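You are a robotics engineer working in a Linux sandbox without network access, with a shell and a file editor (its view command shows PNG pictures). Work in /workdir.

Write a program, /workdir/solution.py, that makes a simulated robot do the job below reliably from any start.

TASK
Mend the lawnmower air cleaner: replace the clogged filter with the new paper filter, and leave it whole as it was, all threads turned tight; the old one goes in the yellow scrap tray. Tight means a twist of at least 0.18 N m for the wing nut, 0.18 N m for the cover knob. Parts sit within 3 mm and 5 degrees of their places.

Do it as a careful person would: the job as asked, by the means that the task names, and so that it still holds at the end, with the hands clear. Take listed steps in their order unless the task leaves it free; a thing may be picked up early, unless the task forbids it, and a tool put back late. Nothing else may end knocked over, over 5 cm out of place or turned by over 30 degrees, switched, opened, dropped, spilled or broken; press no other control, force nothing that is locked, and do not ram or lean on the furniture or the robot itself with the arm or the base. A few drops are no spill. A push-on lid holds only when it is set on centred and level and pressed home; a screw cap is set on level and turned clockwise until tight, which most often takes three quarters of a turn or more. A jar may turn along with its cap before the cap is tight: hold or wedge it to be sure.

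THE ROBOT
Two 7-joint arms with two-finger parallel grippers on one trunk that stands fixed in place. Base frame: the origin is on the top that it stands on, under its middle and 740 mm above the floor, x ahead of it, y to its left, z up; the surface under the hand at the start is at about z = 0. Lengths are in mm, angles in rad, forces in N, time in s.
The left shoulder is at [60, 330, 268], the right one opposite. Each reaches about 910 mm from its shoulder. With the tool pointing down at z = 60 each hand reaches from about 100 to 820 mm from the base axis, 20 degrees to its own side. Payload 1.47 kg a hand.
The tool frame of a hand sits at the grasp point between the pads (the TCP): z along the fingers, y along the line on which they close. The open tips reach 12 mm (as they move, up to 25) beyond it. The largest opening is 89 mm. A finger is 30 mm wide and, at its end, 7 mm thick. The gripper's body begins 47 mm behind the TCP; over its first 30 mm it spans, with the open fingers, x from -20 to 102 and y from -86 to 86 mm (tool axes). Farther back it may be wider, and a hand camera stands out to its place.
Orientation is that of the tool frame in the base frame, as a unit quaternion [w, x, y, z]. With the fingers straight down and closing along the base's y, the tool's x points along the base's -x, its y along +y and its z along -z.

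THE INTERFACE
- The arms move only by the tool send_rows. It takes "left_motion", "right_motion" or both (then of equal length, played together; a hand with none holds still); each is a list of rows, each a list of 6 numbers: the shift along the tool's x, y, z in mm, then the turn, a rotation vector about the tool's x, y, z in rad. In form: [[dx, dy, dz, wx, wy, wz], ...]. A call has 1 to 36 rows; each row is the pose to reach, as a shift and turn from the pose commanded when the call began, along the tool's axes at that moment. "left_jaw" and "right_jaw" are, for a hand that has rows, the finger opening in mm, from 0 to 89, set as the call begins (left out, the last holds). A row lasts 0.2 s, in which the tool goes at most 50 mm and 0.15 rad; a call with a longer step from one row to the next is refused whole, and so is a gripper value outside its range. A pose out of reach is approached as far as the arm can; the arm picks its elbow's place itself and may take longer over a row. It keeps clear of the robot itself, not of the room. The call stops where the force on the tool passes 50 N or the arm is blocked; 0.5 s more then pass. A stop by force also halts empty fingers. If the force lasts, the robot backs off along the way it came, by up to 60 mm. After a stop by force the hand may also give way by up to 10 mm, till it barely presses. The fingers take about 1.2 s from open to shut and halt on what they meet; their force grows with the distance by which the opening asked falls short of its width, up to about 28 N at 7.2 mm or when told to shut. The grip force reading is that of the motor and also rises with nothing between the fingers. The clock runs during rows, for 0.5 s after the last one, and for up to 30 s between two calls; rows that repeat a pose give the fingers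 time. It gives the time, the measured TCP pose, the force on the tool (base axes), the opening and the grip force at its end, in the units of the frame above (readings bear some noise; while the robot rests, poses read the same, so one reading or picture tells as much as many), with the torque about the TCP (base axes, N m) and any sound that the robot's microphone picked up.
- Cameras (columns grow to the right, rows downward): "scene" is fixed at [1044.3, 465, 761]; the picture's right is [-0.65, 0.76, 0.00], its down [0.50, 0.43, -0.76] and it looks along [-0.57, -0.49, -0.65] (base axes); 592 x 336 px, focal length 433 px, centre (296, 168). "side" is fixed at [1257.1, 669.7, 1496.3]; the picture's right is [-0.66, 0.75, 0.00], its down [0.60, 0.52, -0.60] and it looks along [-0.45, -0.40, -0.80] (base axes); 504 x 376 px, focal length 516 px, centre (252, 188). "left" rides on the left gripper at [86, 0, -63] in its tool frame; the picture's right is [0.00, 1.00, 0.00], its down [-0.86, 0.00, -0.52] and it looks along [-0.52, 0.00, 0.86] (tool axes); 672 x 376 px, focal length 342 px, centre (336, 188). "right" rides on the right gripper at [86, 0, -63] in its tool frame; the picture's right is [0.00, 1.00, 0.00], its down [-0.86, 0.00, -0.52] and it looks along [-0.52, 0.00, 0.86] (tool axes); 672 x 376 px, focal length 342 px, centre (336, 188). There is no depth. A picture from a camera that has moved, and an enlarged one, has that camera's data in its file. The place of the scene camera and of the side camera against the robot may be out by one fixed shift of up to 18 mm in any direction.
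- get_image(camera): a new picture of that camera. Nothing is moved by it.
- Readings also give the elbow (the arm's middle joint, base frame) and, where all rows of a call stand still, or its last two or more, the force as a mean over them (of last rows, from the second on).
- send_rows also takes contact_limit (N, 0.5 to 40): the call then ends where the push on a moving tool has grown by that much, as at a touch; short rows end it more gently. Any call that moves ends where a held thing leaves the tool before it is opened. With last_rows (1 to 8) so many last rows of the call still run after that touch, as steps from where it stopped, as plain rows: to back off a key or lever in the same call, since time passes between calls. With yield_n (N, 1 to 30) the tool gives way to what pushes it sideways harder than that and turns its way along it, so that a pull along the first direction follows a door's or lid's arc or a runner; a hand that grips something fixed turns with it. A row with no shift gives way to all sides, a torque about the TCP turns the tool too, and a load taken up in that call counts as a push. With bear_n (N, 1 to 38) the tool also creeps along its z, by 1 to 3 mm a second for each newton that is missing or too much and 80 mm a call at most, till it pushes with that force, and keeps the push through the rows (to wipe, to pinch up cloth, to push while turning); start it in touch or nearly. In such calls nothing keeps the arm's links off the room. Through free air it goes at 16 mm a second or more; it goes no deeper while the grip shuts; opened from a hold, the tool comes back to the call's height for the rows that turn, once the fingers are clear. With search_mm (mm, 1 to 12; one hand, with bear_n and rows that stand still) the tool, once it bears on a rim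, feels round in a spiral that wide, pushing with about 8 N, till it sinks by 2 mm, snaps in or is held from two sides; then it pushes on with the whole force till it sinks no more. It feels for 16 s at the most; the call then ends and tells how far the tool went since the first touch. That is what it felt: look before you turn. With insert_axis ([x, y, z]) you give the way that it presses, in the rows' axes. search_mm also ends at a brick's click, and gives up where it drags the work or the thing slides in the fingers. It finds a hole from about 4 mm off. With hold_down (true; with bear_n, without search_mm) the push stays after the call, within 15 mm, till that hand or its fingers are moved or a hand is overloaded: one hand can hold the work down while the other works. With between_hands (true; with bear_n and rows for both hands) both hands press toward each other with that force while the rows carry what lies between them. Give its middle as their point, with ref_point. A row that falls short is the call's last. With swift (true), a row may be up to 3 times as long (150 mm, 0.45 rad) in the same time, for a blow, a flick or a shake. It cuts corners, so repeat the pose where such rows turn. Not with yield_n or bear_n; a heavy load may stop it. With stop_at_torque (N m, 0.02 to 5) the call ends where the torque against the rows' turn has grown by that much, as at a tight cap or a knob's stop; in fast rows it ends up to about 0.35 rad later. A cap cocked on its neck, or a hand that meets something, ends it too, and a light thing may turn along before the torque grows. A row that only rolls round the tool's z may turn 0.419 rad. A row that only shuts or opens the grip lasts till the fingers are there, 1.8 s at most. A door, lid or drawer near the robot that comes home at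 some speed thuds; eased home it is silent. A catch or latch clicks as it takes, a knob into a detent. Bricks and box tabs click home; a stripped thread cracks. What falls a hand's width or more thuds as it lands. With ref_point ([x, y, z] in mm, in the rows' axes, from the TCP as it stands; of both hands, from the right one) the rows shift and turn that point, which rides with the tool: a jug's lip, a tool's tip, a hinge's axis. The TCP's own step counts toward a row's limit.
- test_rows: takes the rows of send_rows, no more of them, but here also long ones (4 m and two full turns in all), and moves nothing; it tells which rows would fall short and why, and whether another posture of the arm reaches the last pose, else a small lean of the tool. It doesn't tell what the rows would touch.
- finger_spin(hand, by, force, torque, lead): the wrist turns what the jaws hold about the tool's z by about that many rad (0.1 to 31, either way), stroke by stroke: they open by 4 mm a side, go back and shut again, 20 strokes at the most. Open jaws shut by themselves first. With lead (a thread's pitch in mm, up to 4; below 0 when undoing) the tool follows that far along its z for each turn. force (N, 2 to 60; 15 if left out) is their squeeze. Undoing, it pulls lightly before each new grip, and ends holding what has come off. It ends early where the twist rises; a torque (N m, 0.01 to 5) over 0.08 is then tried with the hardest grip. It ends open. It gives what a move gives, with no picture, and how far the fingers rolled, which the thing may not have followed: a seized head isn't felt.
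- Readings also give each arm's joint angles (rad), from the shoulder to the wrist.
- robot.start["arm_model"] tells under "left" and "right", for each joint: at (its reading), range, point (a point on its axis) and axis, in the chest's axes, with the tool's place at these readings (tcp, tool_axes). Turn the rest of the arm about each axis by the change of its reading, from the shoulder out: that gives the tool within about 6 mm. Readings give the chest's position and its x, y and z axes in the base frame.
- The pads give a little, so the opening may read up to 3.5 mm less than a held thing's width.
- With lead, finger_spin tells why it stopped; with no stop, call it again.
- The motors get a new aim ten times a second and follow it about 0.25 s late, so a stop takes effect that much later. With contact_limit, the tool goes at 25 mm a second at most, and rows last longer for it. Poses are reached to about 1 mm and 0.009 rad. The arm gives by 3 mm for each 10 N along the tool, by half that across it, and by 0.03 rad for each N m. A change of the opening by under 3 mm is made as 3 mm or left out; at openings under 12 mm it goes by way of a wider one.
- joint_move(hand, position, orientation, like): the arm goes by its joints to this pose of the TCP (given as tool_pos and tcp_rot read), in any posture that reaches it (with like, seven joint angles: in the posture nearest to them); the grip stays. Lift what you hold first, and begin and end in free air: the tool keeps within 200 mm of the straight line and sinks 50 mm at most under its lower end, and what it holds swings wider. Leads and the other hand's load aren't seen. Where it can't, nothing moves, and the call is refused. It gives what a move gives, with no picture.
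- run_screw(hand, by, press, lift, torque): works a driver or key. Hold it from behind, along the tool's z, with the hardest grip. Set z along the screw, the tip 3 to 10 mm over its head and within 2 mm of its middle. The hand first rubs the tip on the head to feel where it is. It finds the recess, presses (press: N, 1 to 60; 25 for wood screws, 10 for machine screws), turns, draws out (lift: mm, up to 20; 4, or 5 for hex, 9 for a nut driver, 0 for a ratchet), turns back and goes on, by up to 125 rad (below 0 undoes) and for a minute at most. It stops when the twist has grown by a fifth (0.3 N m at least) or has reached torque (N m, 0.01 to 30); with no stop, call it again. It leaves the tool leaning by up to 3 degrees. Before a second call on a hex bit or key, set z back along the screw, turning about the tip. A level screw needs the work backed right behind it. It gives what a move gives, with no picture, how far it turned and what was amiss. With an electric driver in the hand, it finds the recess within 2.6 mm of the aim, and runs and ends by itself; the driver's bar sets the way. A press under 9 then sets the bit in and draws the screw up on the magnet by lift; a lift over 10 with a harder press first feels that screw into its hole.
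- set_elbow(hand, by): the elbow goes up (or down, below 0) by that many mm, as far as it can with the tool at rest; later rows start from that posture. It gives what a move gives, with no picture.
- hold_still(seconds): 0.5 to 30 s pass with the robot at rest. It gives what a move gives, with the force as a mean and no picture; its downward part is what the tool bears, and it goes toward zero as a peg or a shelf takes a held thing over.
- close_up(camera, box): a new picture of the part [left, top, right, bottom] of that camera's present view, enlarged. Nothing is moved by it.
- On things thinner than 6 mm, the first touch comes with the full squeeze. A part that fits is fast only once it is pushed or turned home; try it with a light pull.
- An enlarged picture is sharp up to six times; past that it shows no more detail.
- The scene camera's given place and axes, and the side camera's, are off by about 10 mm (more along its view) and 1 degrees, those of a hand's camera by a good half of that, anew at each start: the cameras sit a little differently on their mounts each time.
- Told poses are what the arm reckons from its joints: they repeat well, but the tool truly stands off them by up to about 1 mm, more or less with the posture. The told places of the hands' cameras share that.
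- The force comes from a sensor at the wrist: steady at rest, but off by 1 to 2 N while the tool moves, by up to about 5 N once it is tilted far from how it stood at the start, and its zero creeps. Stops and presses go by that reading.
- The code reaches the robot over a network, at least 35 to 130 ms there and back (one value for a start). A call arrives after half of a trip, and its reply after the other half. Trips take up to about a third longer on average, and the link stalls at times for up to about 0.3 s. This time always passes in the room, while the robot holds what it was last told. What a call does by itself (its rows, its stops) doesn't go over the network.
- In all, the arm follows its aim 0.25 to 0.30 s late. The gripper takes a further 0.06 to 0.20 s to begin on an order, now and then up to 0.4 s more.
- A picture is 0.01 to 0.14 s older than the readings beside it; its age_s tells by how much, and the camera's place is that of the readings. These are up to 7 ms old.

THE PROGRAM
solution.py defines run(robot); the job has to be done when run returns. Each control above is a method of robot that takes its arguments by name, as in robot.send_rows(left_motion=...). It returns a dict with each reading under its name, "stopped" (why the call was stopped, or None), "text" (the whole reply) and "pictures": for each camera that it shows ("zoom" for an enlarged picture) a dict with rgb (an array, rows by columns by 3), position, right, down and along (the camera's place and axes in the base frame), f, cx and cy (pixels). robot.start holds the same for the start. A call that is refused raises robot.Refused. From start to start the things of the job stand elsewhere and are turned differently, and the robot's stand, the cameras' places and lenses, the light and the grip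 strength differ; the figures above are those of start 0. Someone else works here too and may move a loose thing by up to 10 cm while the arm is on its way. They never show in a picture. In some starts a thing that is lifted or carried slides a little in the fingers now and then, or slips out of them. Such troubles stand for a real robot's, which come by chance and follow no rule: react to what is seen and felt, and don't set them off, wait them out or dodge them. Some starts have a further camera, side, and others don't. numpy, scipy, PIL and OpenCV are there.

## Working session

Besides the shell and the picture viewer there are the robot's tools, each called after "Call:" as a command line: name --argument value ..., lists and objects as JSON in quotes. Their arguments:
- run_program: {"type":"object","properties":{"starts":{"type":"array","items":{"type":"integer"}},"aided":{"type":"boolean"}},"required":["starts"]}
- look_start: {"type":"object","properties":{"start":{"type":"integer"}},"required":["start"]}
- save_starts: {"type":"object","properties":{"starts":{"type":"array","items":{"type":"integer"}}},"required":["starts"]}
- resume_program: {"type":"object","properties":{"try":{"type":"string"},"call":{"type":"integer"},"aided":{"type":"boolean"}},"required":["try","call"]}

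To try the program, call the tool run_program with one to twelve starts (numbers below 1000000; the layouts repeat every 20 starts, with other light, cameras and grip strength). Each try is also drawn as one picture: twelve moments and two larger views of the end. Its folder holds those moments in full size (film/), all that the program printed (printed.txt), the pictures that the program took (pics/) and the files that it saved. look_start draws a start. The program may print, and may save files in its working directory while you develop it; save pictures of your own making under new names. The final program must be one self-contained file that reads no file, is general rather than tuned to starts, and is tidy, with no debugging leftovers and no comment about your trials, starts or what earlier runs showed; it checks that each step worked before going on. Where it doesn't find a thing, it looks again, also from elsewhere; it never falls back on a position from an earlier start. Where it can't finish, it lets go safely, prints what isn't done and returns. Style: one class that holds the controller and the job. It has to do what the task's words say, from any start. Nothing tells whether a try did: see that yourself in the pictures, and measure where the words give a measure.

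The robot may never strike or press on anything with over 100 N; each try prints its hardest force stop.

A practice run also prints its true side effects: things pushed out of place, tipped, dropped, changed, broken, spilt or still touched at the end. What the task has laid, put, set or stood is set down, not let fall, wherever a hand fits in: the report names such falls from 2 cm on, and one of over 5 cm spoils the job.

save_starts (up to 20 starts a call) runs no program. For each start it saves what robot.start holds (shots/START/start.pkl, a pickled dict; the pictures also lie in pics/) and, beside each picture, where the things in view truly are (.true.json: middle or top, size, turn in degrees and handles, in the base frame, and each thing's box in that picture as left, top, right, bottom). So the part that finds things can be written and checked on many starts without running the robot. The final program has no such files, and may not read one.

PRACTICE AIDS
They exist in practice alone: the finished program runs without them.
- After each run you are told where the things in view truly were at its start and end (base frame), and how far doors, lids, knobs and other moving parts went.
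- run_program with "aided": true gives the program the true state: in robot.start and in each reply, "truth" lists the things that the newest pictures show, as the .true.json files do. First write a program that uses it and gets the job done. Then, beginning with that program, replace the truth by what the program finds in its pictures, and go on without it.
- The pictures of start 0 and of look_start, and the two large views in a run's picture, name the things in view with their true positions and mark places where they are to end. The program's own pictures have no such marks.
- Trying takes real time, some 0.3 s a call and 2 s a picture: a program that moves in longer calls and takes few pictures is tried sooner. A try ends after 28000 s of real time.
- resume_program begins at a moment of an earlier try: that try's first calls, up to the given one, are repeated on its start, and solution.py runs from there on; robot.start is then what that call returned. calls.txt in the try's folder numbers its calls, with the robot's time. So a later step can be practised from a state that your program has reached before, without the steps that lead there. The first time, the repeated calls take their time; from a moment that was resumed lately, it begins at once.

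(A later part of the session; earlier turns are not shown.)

```bash
cd /workdir && wc -l job2.py dbg2.py && sed -n 1,420p job2.py
```

```text
 1136 job2.py
   73 dbg2.py
 1209 total
"""Replace the filter of a lawnmower air cleaner.

Lengths are in mm and angles in rad. A thing's pose is (x, y, heading, tip, floor): where its middle
is, how it is turned, how far its axis is tipped from upright, and the height that it rests on.
A hand's roll is its turn about the tool's axis, counted from "camera pointing away from the shoulder".
"""
import contextlib

import cv2
import numpy as np
from scipy.optimize import minimize
from scipy.spatial.transform import Rotation

PI = np.pi
UP = np.array([0.0, 0.0, 1.0])
DOWN = np.diag([1.0, -1.0, -1.0])
HANDS = ("left", "right")
OTHER = {"left": "right", "right": "left"}


def wrap(angle):
    return (angle + PI) % (2 * PI) - PI


def turn(heading, tip=0.0):
    """Rotation by tip about y, then by heading about z."""
    c, s, ct, st = np.cos(heading), np.sin(heading), np.cos(tip), np.sin(tip)
    return np.array([[c * ct, -s, c * st], [s * ct, c, s * st], [-st, 0, ct]])


def at(xy, z):
    return np.array([xy[0], xy[1], z], float)


def lathe(*rings):
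    """Points on a solid of revolution, from (radius, height) pairs."""
    a = np.linspace(0, 2 * PI, 32, endpoint=False)
    return np.concatenate([np.column_stack([r * np.cos(a), r * np.sin(a), 0 * a + z]) for r, z in rings])


def block(xs, ys, zs):
    return np.array([(x, y, z) for x in xs for y in ys for z in zs], float)


# seat: height of its foot on the carburettor; low: how near its foot the fingertips go;
# rest: how high over the seat it stops when merely put on the stud; pitch: of its thread.
PARTS = {
    "old filter": dict(radius=28, height=52, seat=78, low=33, width=56, opening=74, rest=0),
    "new filter": dict(radius=28, height=52, seat=78, low=29, width=56, opening=78, rest=0),
    "nut": dict(radius=17, height=14, seat=130, low=2.3, width=15.6, opening=46, rest=7.5, pitch=1.25),
    "cover": dict(radius=38.5, height=82, seat=72, low=64, width=47.6, opening=68, rest=0),
    "knob": dict(radius=17, height=19, seat=154, low=2.5, width=33.5, opening=48, rest=4.6, pitch=1.0),
}
STUD_TOP = 168
PINCH = 12  # from the TCP to where the pads pinch, and again from there to the fingertips
TIGHT = 0.36  # N m, twice the least that is asked

# What things look like: a colour, and convex pieces with how much of that colour each shows.
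FILTER = [(1, lathe((28, 0), (28, 5))), (0, lathe((27, 5), (27, 46.2))), (1, lathe((28, 46.2), (28, 52))),
          (1, lathe((28, 52))), (0, lathe((4.4, 52.1))), (0, lathe((4.4, -0.1)))]
SHAPES = {
    "old filter": ("red", FILTER),
    "new filter": ("red", FILTER),
    "nut": ("grey", [(0.6, lathe((8.1, 0), (8.1, 6.7))), (1, lathe((8.1, 6.7))), (0.3, lathe((4.2, 6.8))),
                     *[(value, block((-1.7, 1.7), (7 * s, 16.4 * s), zs))
                       for s in (-1, 1) for value, zs in ((0.6, (3, 12)), (1, (11.5, 12.6)))]]),
    "cover": ("red", [(1, lathe((38.1, 0), (38.1, 59), (35.3, 62.8))), (1, lathe((35.3, 62.8))),
                      (1, lathe((24.1, 62.8), (24.1, 80), (23.1, 82))), (1, lathe((23.1, 82))),
                      (0, lathe((3.4, 82.1))), (0, lathe((35.5, -0.1)))]),
    "knob": ("black", [(1, lathe((16.6, 0), (16.6, 16.7))), (1, lathe((16.6, 16.7), (3, 19)))]),
    "carburettor": ("green", [(1, block((-95, 95), (-69.5, 69.5), (0, 9.6))), (0, lathe((41, 70), (41, 76)))]),
    "stud": ("grey", [(0.6, lathe((r, low), (r, high)))
                      for r, low, high in ((4, 0, 48), (4, 52, 60), (2.5, 60, 76), (2.5, 76, 90))]),
    "tray": ("yellow", [(1, np.vstack([block((-70, 70), (-50, 50), [0]), block((-75, 75), (-55, 55), [35])]))]),
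    "leaflet": ("white", [(1, np.vstack([block(np.linspace(-210, 210, 9), [141 * s - 96], [265 * s])
                                         for s in np.linspace(0, 1, 7)]))]),
}
CORNERS = {name: np.vstack([points for _, points in pieces]) for name, (_, pieces) in SHAPES.items()}
SIZES = {name: np.ptp(points, axis=0).max() for name, points in CORNERS.items()}
MAST = [lathe((50, 0), (50, 90)), block((-115, 68), (-35, 35), (85, 105)), lathe(*[(22, z) for z in range(100, 700, 60)])]
BENCH = np.stack(np.meshgrid(np.arange(-150, 1000, 10.0), np.arange(-800, 800, 10.0), indexing="ij"), axis=-1)


class Job:
    """The controller and the job. A step that goes wrong raises RuntimeError and is tried again."""

    def __init__(self, robot):
        self.robot = robot
        self.state = dict(robot.start)
        chest = np.array(robot.start["chest position"])
        self.shoulder = {hand: chest + robot.start["arm_model"][hand]["point"][1] for hand in HANDS}
        self.aim = {hand: self.tool(hand) for hand in HANDS}  # the poses last commanded
        self.mount = {hand: np.zeros(6) for hand in HANDS}  # each camera's shift and turn from its told place
        self.main = self.hand = "right"  # the hand that works on the stud, and the hand in use
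        self.stack = ["old filter", "nut", "cover", "knob"]  # what is on the stud, from below
        self.places = {}  # poses of the other things
        self.fallen = set()  # parts that may lie in any attitude
        self.sought = None  # the loose part that the hand last went for in vain
        self.held = None
        self.width = 0.0  # the opening at which it is held
        self.grip = None  # the held part's foot in the tool frame, and the tool's tilt against its axis
        self.released = {}  # the tool's orientation when each part was set down
        self.missed = []  # tool poses from which a part could not be seen, gripped or set down
        self.wood = np.zeros(BENCH.shape[:2])  # evidence that the bench is bare
        self.wall = np.zeros(2), 1000.0  # its normal and its distance from the origin

    # ---- Arm geometry

    def tool(self, hand):
        w, x, y, z = self.state[hand + "_tcp_rot"]
        return np.array(self.state[hand + "_tool_pos"], float), Rotation.from_quat([x, y, z, w]).as_matrix()

    def azimuth(self, hand, p):
        return np.arctan2(p[..., 1] - self.shoulder[hand][1], p[..., 0] - self.shoulder[hand][0])

    def radius(self, hand, p):
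        return np.linalg.norm(p[..., :2] - self.shoulder[hand][:2], axis=-1)

    def axes(self, hand, p, roll, z=-UP):
        x = turn(self.azimuth(hand, p - 200 * z) - roll)[:, 0]
        x = x - x @ z / (1 - z[2]) * (z - UP)
        return np.column_stack([x, np.cross(z, x), z])

    def roll(self, hand, p, R):
        x, z = R[..., 0], R[..., 2]
        level = x + x[..., 2:] / (1 - z[..., 2:]) * z
        return wrap(self.azimuth(hand, p - 200 * z) - np.arctan2(level[..., 1], level[..., 0]))

    def stretch(self, hand, p, z=-UP):
        """Distance from shoulder to wrist, which can be 649 at the most."""
        out = p - 247 * z - self.shoulder[hand]
        along = (out * z).sum(axis=-1)
        return np.hypot(np.sqrt(np.maximum((out ** 2).sum(axis=-1) - along ** 2, 0)) - 76, along)

    def tilt_for(self, hand, p):
        """The least outward tilt with which the hand reaches p, or None."""
        for tilt in (0, 0.15, 0.3, 0.45, 0.6):
            if self.radius(hand, p) > 200 and self.stretch(hand, p, turn(self.azimuth(hand, p), -tilt) @ -UP) < 630:
                return tilt
        return None

    # ---- Free space

    def wall_gap(self, p):
        return self.wall[1] - p[..., :2] @ self.wall[0]

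    def columns(self, but=None):
        """Obstacles as upright columns (x, y, radius, bottom, top)."""
        columns = [(0, 0, 48, 0, 90), (30, 0, 42, 85, 105), (-70, 0, 42, 0, 125), (0, 0, 20, 0, 900)]
        for hand in HANDS:
            columns += [(*self.shoulder[hand][:2], *size) for size in ((64, 0, 14), (50, 0, 900), (95, 170, 380))]
        for name, pose in self.places.items():
            if name == "leaflet":
                local = [(u, v, 14, min(265, (v + 100) * 1.9))
                         for u in np.linspace(-200, 200, 17) for v in (-86, -66, -46, -20, 10, 45, 85)]
            elif name == "tray":
                local = [(u, v, 4, 35) for u in np.linspace(-72, 72, 11) for v in np.linspace(-52, 52, 8)
                         if abs(u) > 70 or abs(v) > 50] + [(u, 0, 50, 4) for u in (-22, 22)]
            elif name == "carburettor":
                local = [(u, v, 25, 10) for u in (-72, -24, 24, 72) for v in (-47, 0, 47)]
                local += [(u, 0, 32, 76) for u in (-60, 60)] + [(0, 0, 42, 76), (0, 0, 8, STUD_TOP)]
                local += [(0, 0, PARTS[n]["radius"], PARTS[n]["seat"] + PARTS[n]["height"]) for n in self.stack if n != but]
            else:
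                points = np.vstack(self.solids(name, pose))
                local = [(0, 0, np.linalg.norm(points[:, :2] - pose[:2], axis=1).max(), points[:, 2].max())] * (name != but)
            columns += [(*(pose[:2] + turn(pose[2])[:2, :2] @ (u, v)), r, 0, top) for u, v, r, top in local]
        return np.array(columns, float)

    def balls(self, opening, carried=False):
        """The hand, and what it carries, as balls (x, y, z, radius) in the tool frame."""
        gap, tip = opening / 2, 25 - 13 * (opening / 89) ** 3
        balls = [(0, 0, -125, 45), (0, 0, -185, 48), (0, 0, -247, 60), (86, 0, -66, 20), (55, 0, -85, 18), (-50, 0, -100, 27)]
        for s in (-1, 1):
            balls += [(x, s * (gap + 3), tip - 6, 6) for x in (-9, 0, 9)] + [(x, s * (gap + 6), -3, 9) for x in (-7, 7)]
            balls += [(0, s * (gap + 11), -24, 16), (0, s * (gap + 21), -55, 20), (0, s * 25, -80, 32)]
        if carried:
            (foot, tilt), r, h = self.grip, PARTS[self.held]["radius"], PARTS[self.held]["height"]
            points = np.vstack([lathe((0.6 * r, z))[::4] for z in (0.3 * r, h - 0.3 * r)] + [[0, 0, 0.3 * r]])
            balls += [(*point, 0.45 * r) for point in foot + points @ (DOWN @ turn(0, tilt))]
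        return np.array(balls, float)

    def gaps(self, P, R, balls, columns):
        """For each tool pose and ball: its centre, and its distance from the nearest column."""
        centres = P[:, None] + np.einsum("nij,bj->nbi", R, balls[:, :3])
        x, y, z = centres.astype(np.float32).transpose(2, 0, 1)[..., None]
        cx, cy, r, bottom, top = columns.astype(np.float32).T
        across, above = np.hypot(x - cx, y - cy) - r, np.maximum(z - top, bottom - z)
        gap = np.hypot(np.maximum(across, 0), np.maximum(above, 0)) + np.minimum(np.maximum(across, above), 0)
        return centres, gap.min(axis=2) - balls[:, 3]

    def strain(self, hand, P, R, opening, but=None):
        """A cost for each tool pose: near 0 if it is roomy and easy to reach, over 20 if it won't do."""
        balls = self.balls(opening)
        centres, gap = self.gaps(P, R, balls, self.columns(but))
        gap = np.minimum(gap, self.wall_gap(centres) + 10 - balls[:, 3])
        gap = np.where(balls[:, 2] < -40, np.minimum(gap, centres[..., 2] - balls[:, 3]) - 5, gap)
        cost = (2 * np.exp(-np.maximum(gap, -40) / 4) + 0.1 * np.exp(-np.maximum(gap, 0) / 30)).sum(axis=1)
        z, roll = R[..., 2], self.roll(hand, P, R)
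        lean = np.arccos(np.clip(-z[:, 2], -1, 1))
        cost += lean + 100 * np.maximum(0, abs(roll) - 2.3 + 0.5 * np.minimum(lean, 0.6))
        cost += np.maximum(0, np.maximum(self.stretch(hand, P, z), self.stretch(hand, P - 50 * z, z)) - 632)
        cost += 0.5 * np.maximum(0, 205 - np.minimum(self.radius(hand, P), self.radius(hand, P - 247 * z)))
        cost += 0.3 * np.maximum(0, 230 - self.radius(OTHER[hand], P - 247 * z))
        cost += 0.3 * np.maximum(0, 160 - self.radius(OTHER[hand], P + 86 * R[..., 0] - 63 * z))
        for p, S in self.missed:
            cost += 3 * (np.linalg.norm(P - p, axis=1) < 40) * (np.einsum("nij,ij->n", R, S) > 2.9)
        return cost + 0.03 * abs(roll - self.roll(hand, *self.aim[hand]))

    def free_spots(self, name, hands):
        """A few (cost, place) pairs on the bare bench where these hands can set the part down."""
        grid, columns = BENCH.reshape(-1, 2), self.columns(name)
        room = np.linalg.norm(grid[:, None] - columns[:, :2], axis=2) - columns[:, 2] - 35 * (columns[:, 4] > 70)
        bare = 10 * cv2.distanceTransform((self.wood > 0.2).astype(np.uint8), cv2.DIST_L2, 5).ravel()
        room = np.minimum.reduce([room.min(axis=1), bare + 10, self.wall_gap(grid) - 120]) - PARTS[name]["radius"]
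        cost = np.linalg.norm(grid - self.places["carburettor"][:2], axis=1) + 6 * np.maximum(0, 60 - room) + 30 * np.maximum(0, 25 - room)
        cost += 8 * np.maximum(0, 170 - grid[:, 0]) + 3 * np.maximum(0, abs(grid[:, 1]) - 330)
        for hand in hands:
            r = self.radius(hand, grid)
            cost += 5 * np.maximum(0, np.maximum(280 - r, r - 590))
            cost += 5 * np.maximum(0, 260 - self.radius(OTHER[hand], grid))
        spots = []
        for _ in range(6):
            best = np.argmin(cost)
            spots.append((cost[best] / 150, at(grid[best], 0)))
            cost[np.linalg.norm(grid - grid[best], axis=1) < 70] = np.inf
        return [(cost - spots[0][0], spot) for cost, spot in spots]

    # ---- Moving

    def order(self, control, **arguments):
        reply = getattr(self.robot, control)(**arguments)
        self.state.update(reply)
        return reply

    def rows(self, poses):
        p0, R0 = self.aim[self.hand]
        rows = [[*(R0.T @ (p - p0)), *Rotation.from_matrix(R0.T @ R).as_rotvec()] for p, R in poses]
        return {self.hand + "_motion": np.round(rows, 5).tolist()}

    def play(self, poses, jaw=None, **limits):
        """Take the hand in use through these poses; returns why it stopped short, or None."""
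        steps = []
        for (p, R), (q, S) in zip([self.aim[self.hand]] + poses, poses):
            swing, shift = Rotation.from_matrix(R.T @ S).as_rotvec(), np.linalg.norm(q - p)
            only_rolls = shift < 0.95 and np.linalg.norm(swing[:2]) < 0.03
            n = int(max(shift / 49, np.linalg.norm(swing) / (0.41 if only_rolls else 0.148))) + 1
            steps += [(p + (q - p) * i / n, R @ Rotation.from_rotvec(swing * i / n).as_matrix()) for i in range(1, n + 1)]
        if jaw is not None:
            limits[self.hand + "_jaw"] = float(jaw)
        for i in range(0, len(steps), 36):
            reply = self.order("send_rows", **self.rows(steps[i:i + 36]), **limits)
            p, R = steps[i:i + 36][-1]
            self.aim[self.hand] = at(p, self.tool(self.hand)[0][2]) if "bear_n" in limits else p, R
            if reply["stopped"] or "out of reach" in reply["text"]:
                self.aim[self.hand] = self.tool(self.hand)
                if "left the tool" in reply["text"]:
                    raise RuntimeError(f"the {self.held} slipped out of the fingers")
                return reply["stopped"] or "a pose was out of reach"
        return None

    def route(self, way, R, step):
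        """Poses through the points of a way, turning to R on its longest level leg and keeping within reach."""
        hand = self.hand
        start, R0 = self.aim[hand]
        ends = np.array([[self.roll(hand, start, R0), *R0[:, 2]], [self.roll(hand, way[-1], R), *R[:, 2]]])
        farthest = max(638, self.stretch(hand, start, R0[:, 2]) + 1, self.stretch(hand, way[-1], R[:, 2]) + 1)
        spans = [np.linalg.norm((b - a)[:2]) for a, b in zip([start] + way, way)]
        turning = int(np.argmax(spans)) if max(spans) > 5 else (len(way) - 1) // 2
        t, poses = np.linspace(0, 1, 100), []
        for leg, end in enumerate(way):
            line = start + np.outer(t, end - start)
            attitude = ends[0] + np.outer(np.clip(t + leg - turning, 0, 1), ends[1] - ends[0])
            roll, z = attitude[:, 0], attitude[:, 1:] / np.linalg.norm(attitude[:, 1:], axis=1)[:, None]
            for centre, keep in ((np.zeros(2), 190), (self.shoulder[OTHER[hand]][:2], 290), (self.shoulder[hand][:2], 300)):
                out = line[:, :2] - centre
                r = np.linalg.norm(out, axis=1)
                line[:, :2] += out * np.maximum(0, np.minimum(r[0] + t * (r[-1] - r[0]), keep) / r - 1)[:, None]
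            for _ in range(3):
                line[:, :2] -= out / r[:, None] * np.maximum(0, self.stretch(hand, line, z) - farthest)[:, None]
            swing = np.hypot(np.diff(np.unwrap(self.azimuth(hand, line - 200 * z)) - roll), np.linalg.norm(np.diff(z, axis=0), axis=1))
            limit = 0.38 if np.linalg.norm(end - start) < 2 and z[:, 2].max() < -0.9998 else 0.135
            rows = np.append(0, np.cumsum(np.maximum(np.linalg.norm(np.diff(line, axis=0), axis=1) / step, swing / limit) + 1e-9))
            n = int(np.ceil(rows[-1]))
            for done in np.append(np.arange(0.5, n), n) / n if n > 1 else [1]:
                v = np.array([np.interp(done * rows[-1], rows, c) for c in np.column_stack([line, roll, z]).T])
                poses.append((v[:3], self.axes(hand, v[:3], v[3], v[4:] / np.linalg.norm(v[4:]))))
            start = end
        return poses

    def travel(self, way, R=None, jaw=None, step=None):
        hand = self.hand
        poses = self.route(way, self.aim[hand][1] if R is None else R, step or (25 if self.held else 45))
        at_a_time = 8 if self.wall_gap(self.shoulder[hand]) < 330 else len(poses)
        for i in range(0, len(poses), at_a_time):
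            self.mind_elbow()
            stop = self.play(poses[i:i + at_a_time], jaw)
            if stop:
                raise RuntimeError(stop)
        (p, R), (q, S) = self.aim[hand], self.tool(hand)
        self.aim[hand] = p + 0.4 * (q - p), Rotation.from_rotvec(0.4 * Rotation.from_matrix(S @ R.T).as_rotvec()).as_matrix() @ R

    def mind_elbow(self):
        """Swing the elbow away from the wall when it has drifted near it."""
        hand, shoulder = self.hand, self.shoulder[self.hand]
        p, R = self.aim[hand]
        side = turn(self.azimuth(hand, p))[:, 1]
        side = side * np.sign(self.wall_gap(shoulder + side) - self.wall_gap(shoulder))
        wrist = p - 247 * R[:, 2] - shoulder
        for _ in range(3):
            elbow = np.array(self.state[hand + "_elbow"])
            away, bend = (elbow - shoulder) @ side, np.linalg.norm(np.cross(elbow - shoulder, wrist)) / np.linalg.norm(wrist)
            if self.wall_gap(elbow) > (220 if away < 0 else 280) or away > min(120, 0.7 * bend):
                return
            self.order("set_elbow", hand=hand, by=-30 if away > 0 else 60)

    def way_to(self, p, R, opening):
        """Up, across and down to p, as low as clears everything."""
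        start = self.aim[self.hand][0]
        columns = self.columns(self.held)
        balls = self.balls(max(opening, self.state[self.hand + "_gripper_width"]), bool(self.held))
        for z in np.arange(max(start[2], p[2]), 900, 12):
            way = [at(start, z)] * int(z > start[2] + 1) + [at(p, z)] + [p] * int(z > p[2] + 1)
            level = [pose for pose in self.route(way, R, 25) if pose[0][2] > z - 0.5]
            if self.gaps(*map(np.array, zip(*level)), balls, columns[columns[:, 4] < 300])[1].min() > 14:
                return way
        return [p]

    def hop(self, p, R, jaw=None):
        self.travel(self.way_to(p, R, jaw or 0), R, jaw)

    def reaches(self, p, R, back):
        """Whether the arm can hop to `back` mm short of this pose and go in from there."""
        poses = self.route(self.way_to(p - back * R[:, 2], R, 0) + [p], R, 45)
        poses = poses[::-(len(poses) // 36 + 1)][::-1]
        return "fall short" not in self.robot.test_rows(**self.rows(poses))["text"]

    def slide(self, target, limit):
        """Go straight to target, gently; returns whether something was touched on the way."""
        p, R = self.aim[self.hand]
        n = max(1, int(np.ceil(np.linalg.norm(target - p) / 5)))
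        stop = self.play([(p + (target - p) * i / n, R) for i in range(1, n + 1)], contact_limit=limit)
        if stop and "as was asked" not in stop:
            raise RuntimeError(stop)
        if stop:
            way = (target - p) / np.linalg.norm(target - p)
            self.aim[self.hand] = p + way * (way @ (self.tool(self.hand)[0] - p)), R
        return bool(stop)

    def twist(self, z, roll, step=0.38):
        """Poses that roll the hand on the stud's axis while it goes to height z."""
        p, R = self.aim[self.hand]
        first, stud = self.roll(self.hand, p, R), self.places["carburettor"]
        n = max(1, int(np.ceil(abs(roll - first) / step)))
        return [(at(stud, p[2] + (z - p[2]) * i / n), self.axes(self.hand, at(stud, z), first + (roll - first) * i / n))
                for i in range(1, n + 1)]

    def jaws(self, opening):
        self.play([self.aim[self.hand]], opening)
        return self.state[self.hand + "_gripper_width"]

    def stow(self):
        """Put the hand in use out of the other one's way."""
        hand = self.hand
        side = np.sign(self.shoulder[hand][1])
        spots = [at(self.shoulder[hand] + r * turn(side * a)[:, 0], 400) for r in (340, 470) for a in np.arange(0, 1.45, 0.2)]
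        poses = [(p, self.axes(hand, p, roll)) for p in spots for roll in np.linspace(-2, 2, 9) if abs(p[1]) < 680]
        P, R = map(np.array, zip(*poses))
        cost = self.strain(hand, P, R, 89) + np.maximum(0, 190 - self.wall_gap(P)) / 10
        self.hop(*poses[np.argmin(cost - np.linalg.norm(P[:, :2] - self.places["carburettor"][:2], axis=1) / 200)], 89)
        if self.wall_gap(self.shoulder[hand]) > 330:
            self.order("set_elbow", hand=hand, by=150)

    def use(self, hand):
        if hand != self.hand:
            self.stow()
            self.hand = hand

    # ---- Seeing

    def view(self, picture, hand):
        """A picture with its camera, maps from -1 to 1 of each colour, and what of the robot is in the way."""
        rgb = cv2.GaussianBlur(picture["rgb"].astype(np.float32), (0, 0), 0.9)
        r, g, b = np.log(rgb + 4).transpose(2, 0, 1)
        rg, gb, light = r - g, g - b, (r + g + b) / 3
        brown = (rg > 0.1) & (gb > 0.1) & (abs(rg - gb) < 0.35) & (light > 3)
        tint, level = (np.median((r - b)[brown]), np.median(light[brown])) if brown.any() else (0.55, 4.3)
        warm = (r - b) / tint
        around = cv2.medianBlur(np.clip(warm[::8, ::8] * 100, 45, 130).astype(np.uint8), 15) / 100
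        maps = dict(red=(rg - gb - 0.3) / 0.15, yellow=(gb - rg - 0.6) / 0.25, green=(0.22 * tint - rg) / 0.12,
                    grey=(0.62 - warm / cv2.resize(around, rgb.shape[1::-1])) / 0.3,
                    black=(-1.9 - np.log(np.maximum(warm * np.exp(light - level), 0.02))) / 0.8,
                    white=np.minimum((0.6 - abs(warm)) / 0.2, (light - level - 0.1) / 0.25))
        maps["wood"] = -np.maximum.reduce([(0.55 - warm) / 0.2, maps["yellow"], maps["red"], maps["green"]])
        p, R = self.tool(hand)
        gap = self.state[hand + "_gripper_width"] / 2
        own = [p + np.vstack([block((-13, 13), (s * (gap - 2), s * (gap + 11)), [28 - 13 * (gap / 44.5) ** 3]),
                              block((-20, 20), (s * (gap - 2), s * (gap + 30)), [-35])]) @ R.T for s in (-1, 1)]
        for arm in HANDS:
            joints = [at(self.shoulder[arm], 0), self.shoulder[arm], np.array(self.state[arm + "_elbow"])]
            own += [np.vstack([lathe((45, -30), (r, 0), (45, 30))[::2] + q for q in np.linspace(a, b, 6)])
                    for r, a, b in zip((65, 85), joints, joints[1:])]
        return dict(hand=hand, rgb=rgb, position=np.array(picture["position"], float), f=picture["f"], own=own + MAST,
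                    centre=np.array([picture["cx"], picture["cy"]]) - 0.5,
                    axes=np.array([picture[k] for k in ("right", "down", "along")], float),
                    maps={colour: np.clip(m, -1, 1).astype(np.float32) for colour, m in maps.items()})

    def look(self):
        return self.view(self.order("get_image", camera=self.hand)["pictures"][self.hand], self.hand)

    def project(self, view, points, mount=None):
        """Pixels and depths of points."""
        mount = self.mount[view["hand"]] if mount is None else mount
        q = ((points - view["position"]) @ view["axes"].T - mount[:3]) @ cv2.Rodrigues(mount[3:])[0]
        return view["centre"] + view["f"] * q[..., :2] / np.maximum(q[..., 2:], 1), q[..., 2]

    def paint(self, canvas, pixels, value):
        if len(pixels) > 2:
            hull = cv2.convexHull(np.round(np.clip(pixels, -8000, 8000) * 16).astype(np.int32))
            cv2.fillConvexPoly(canvas, hull, value, shift=4)
```

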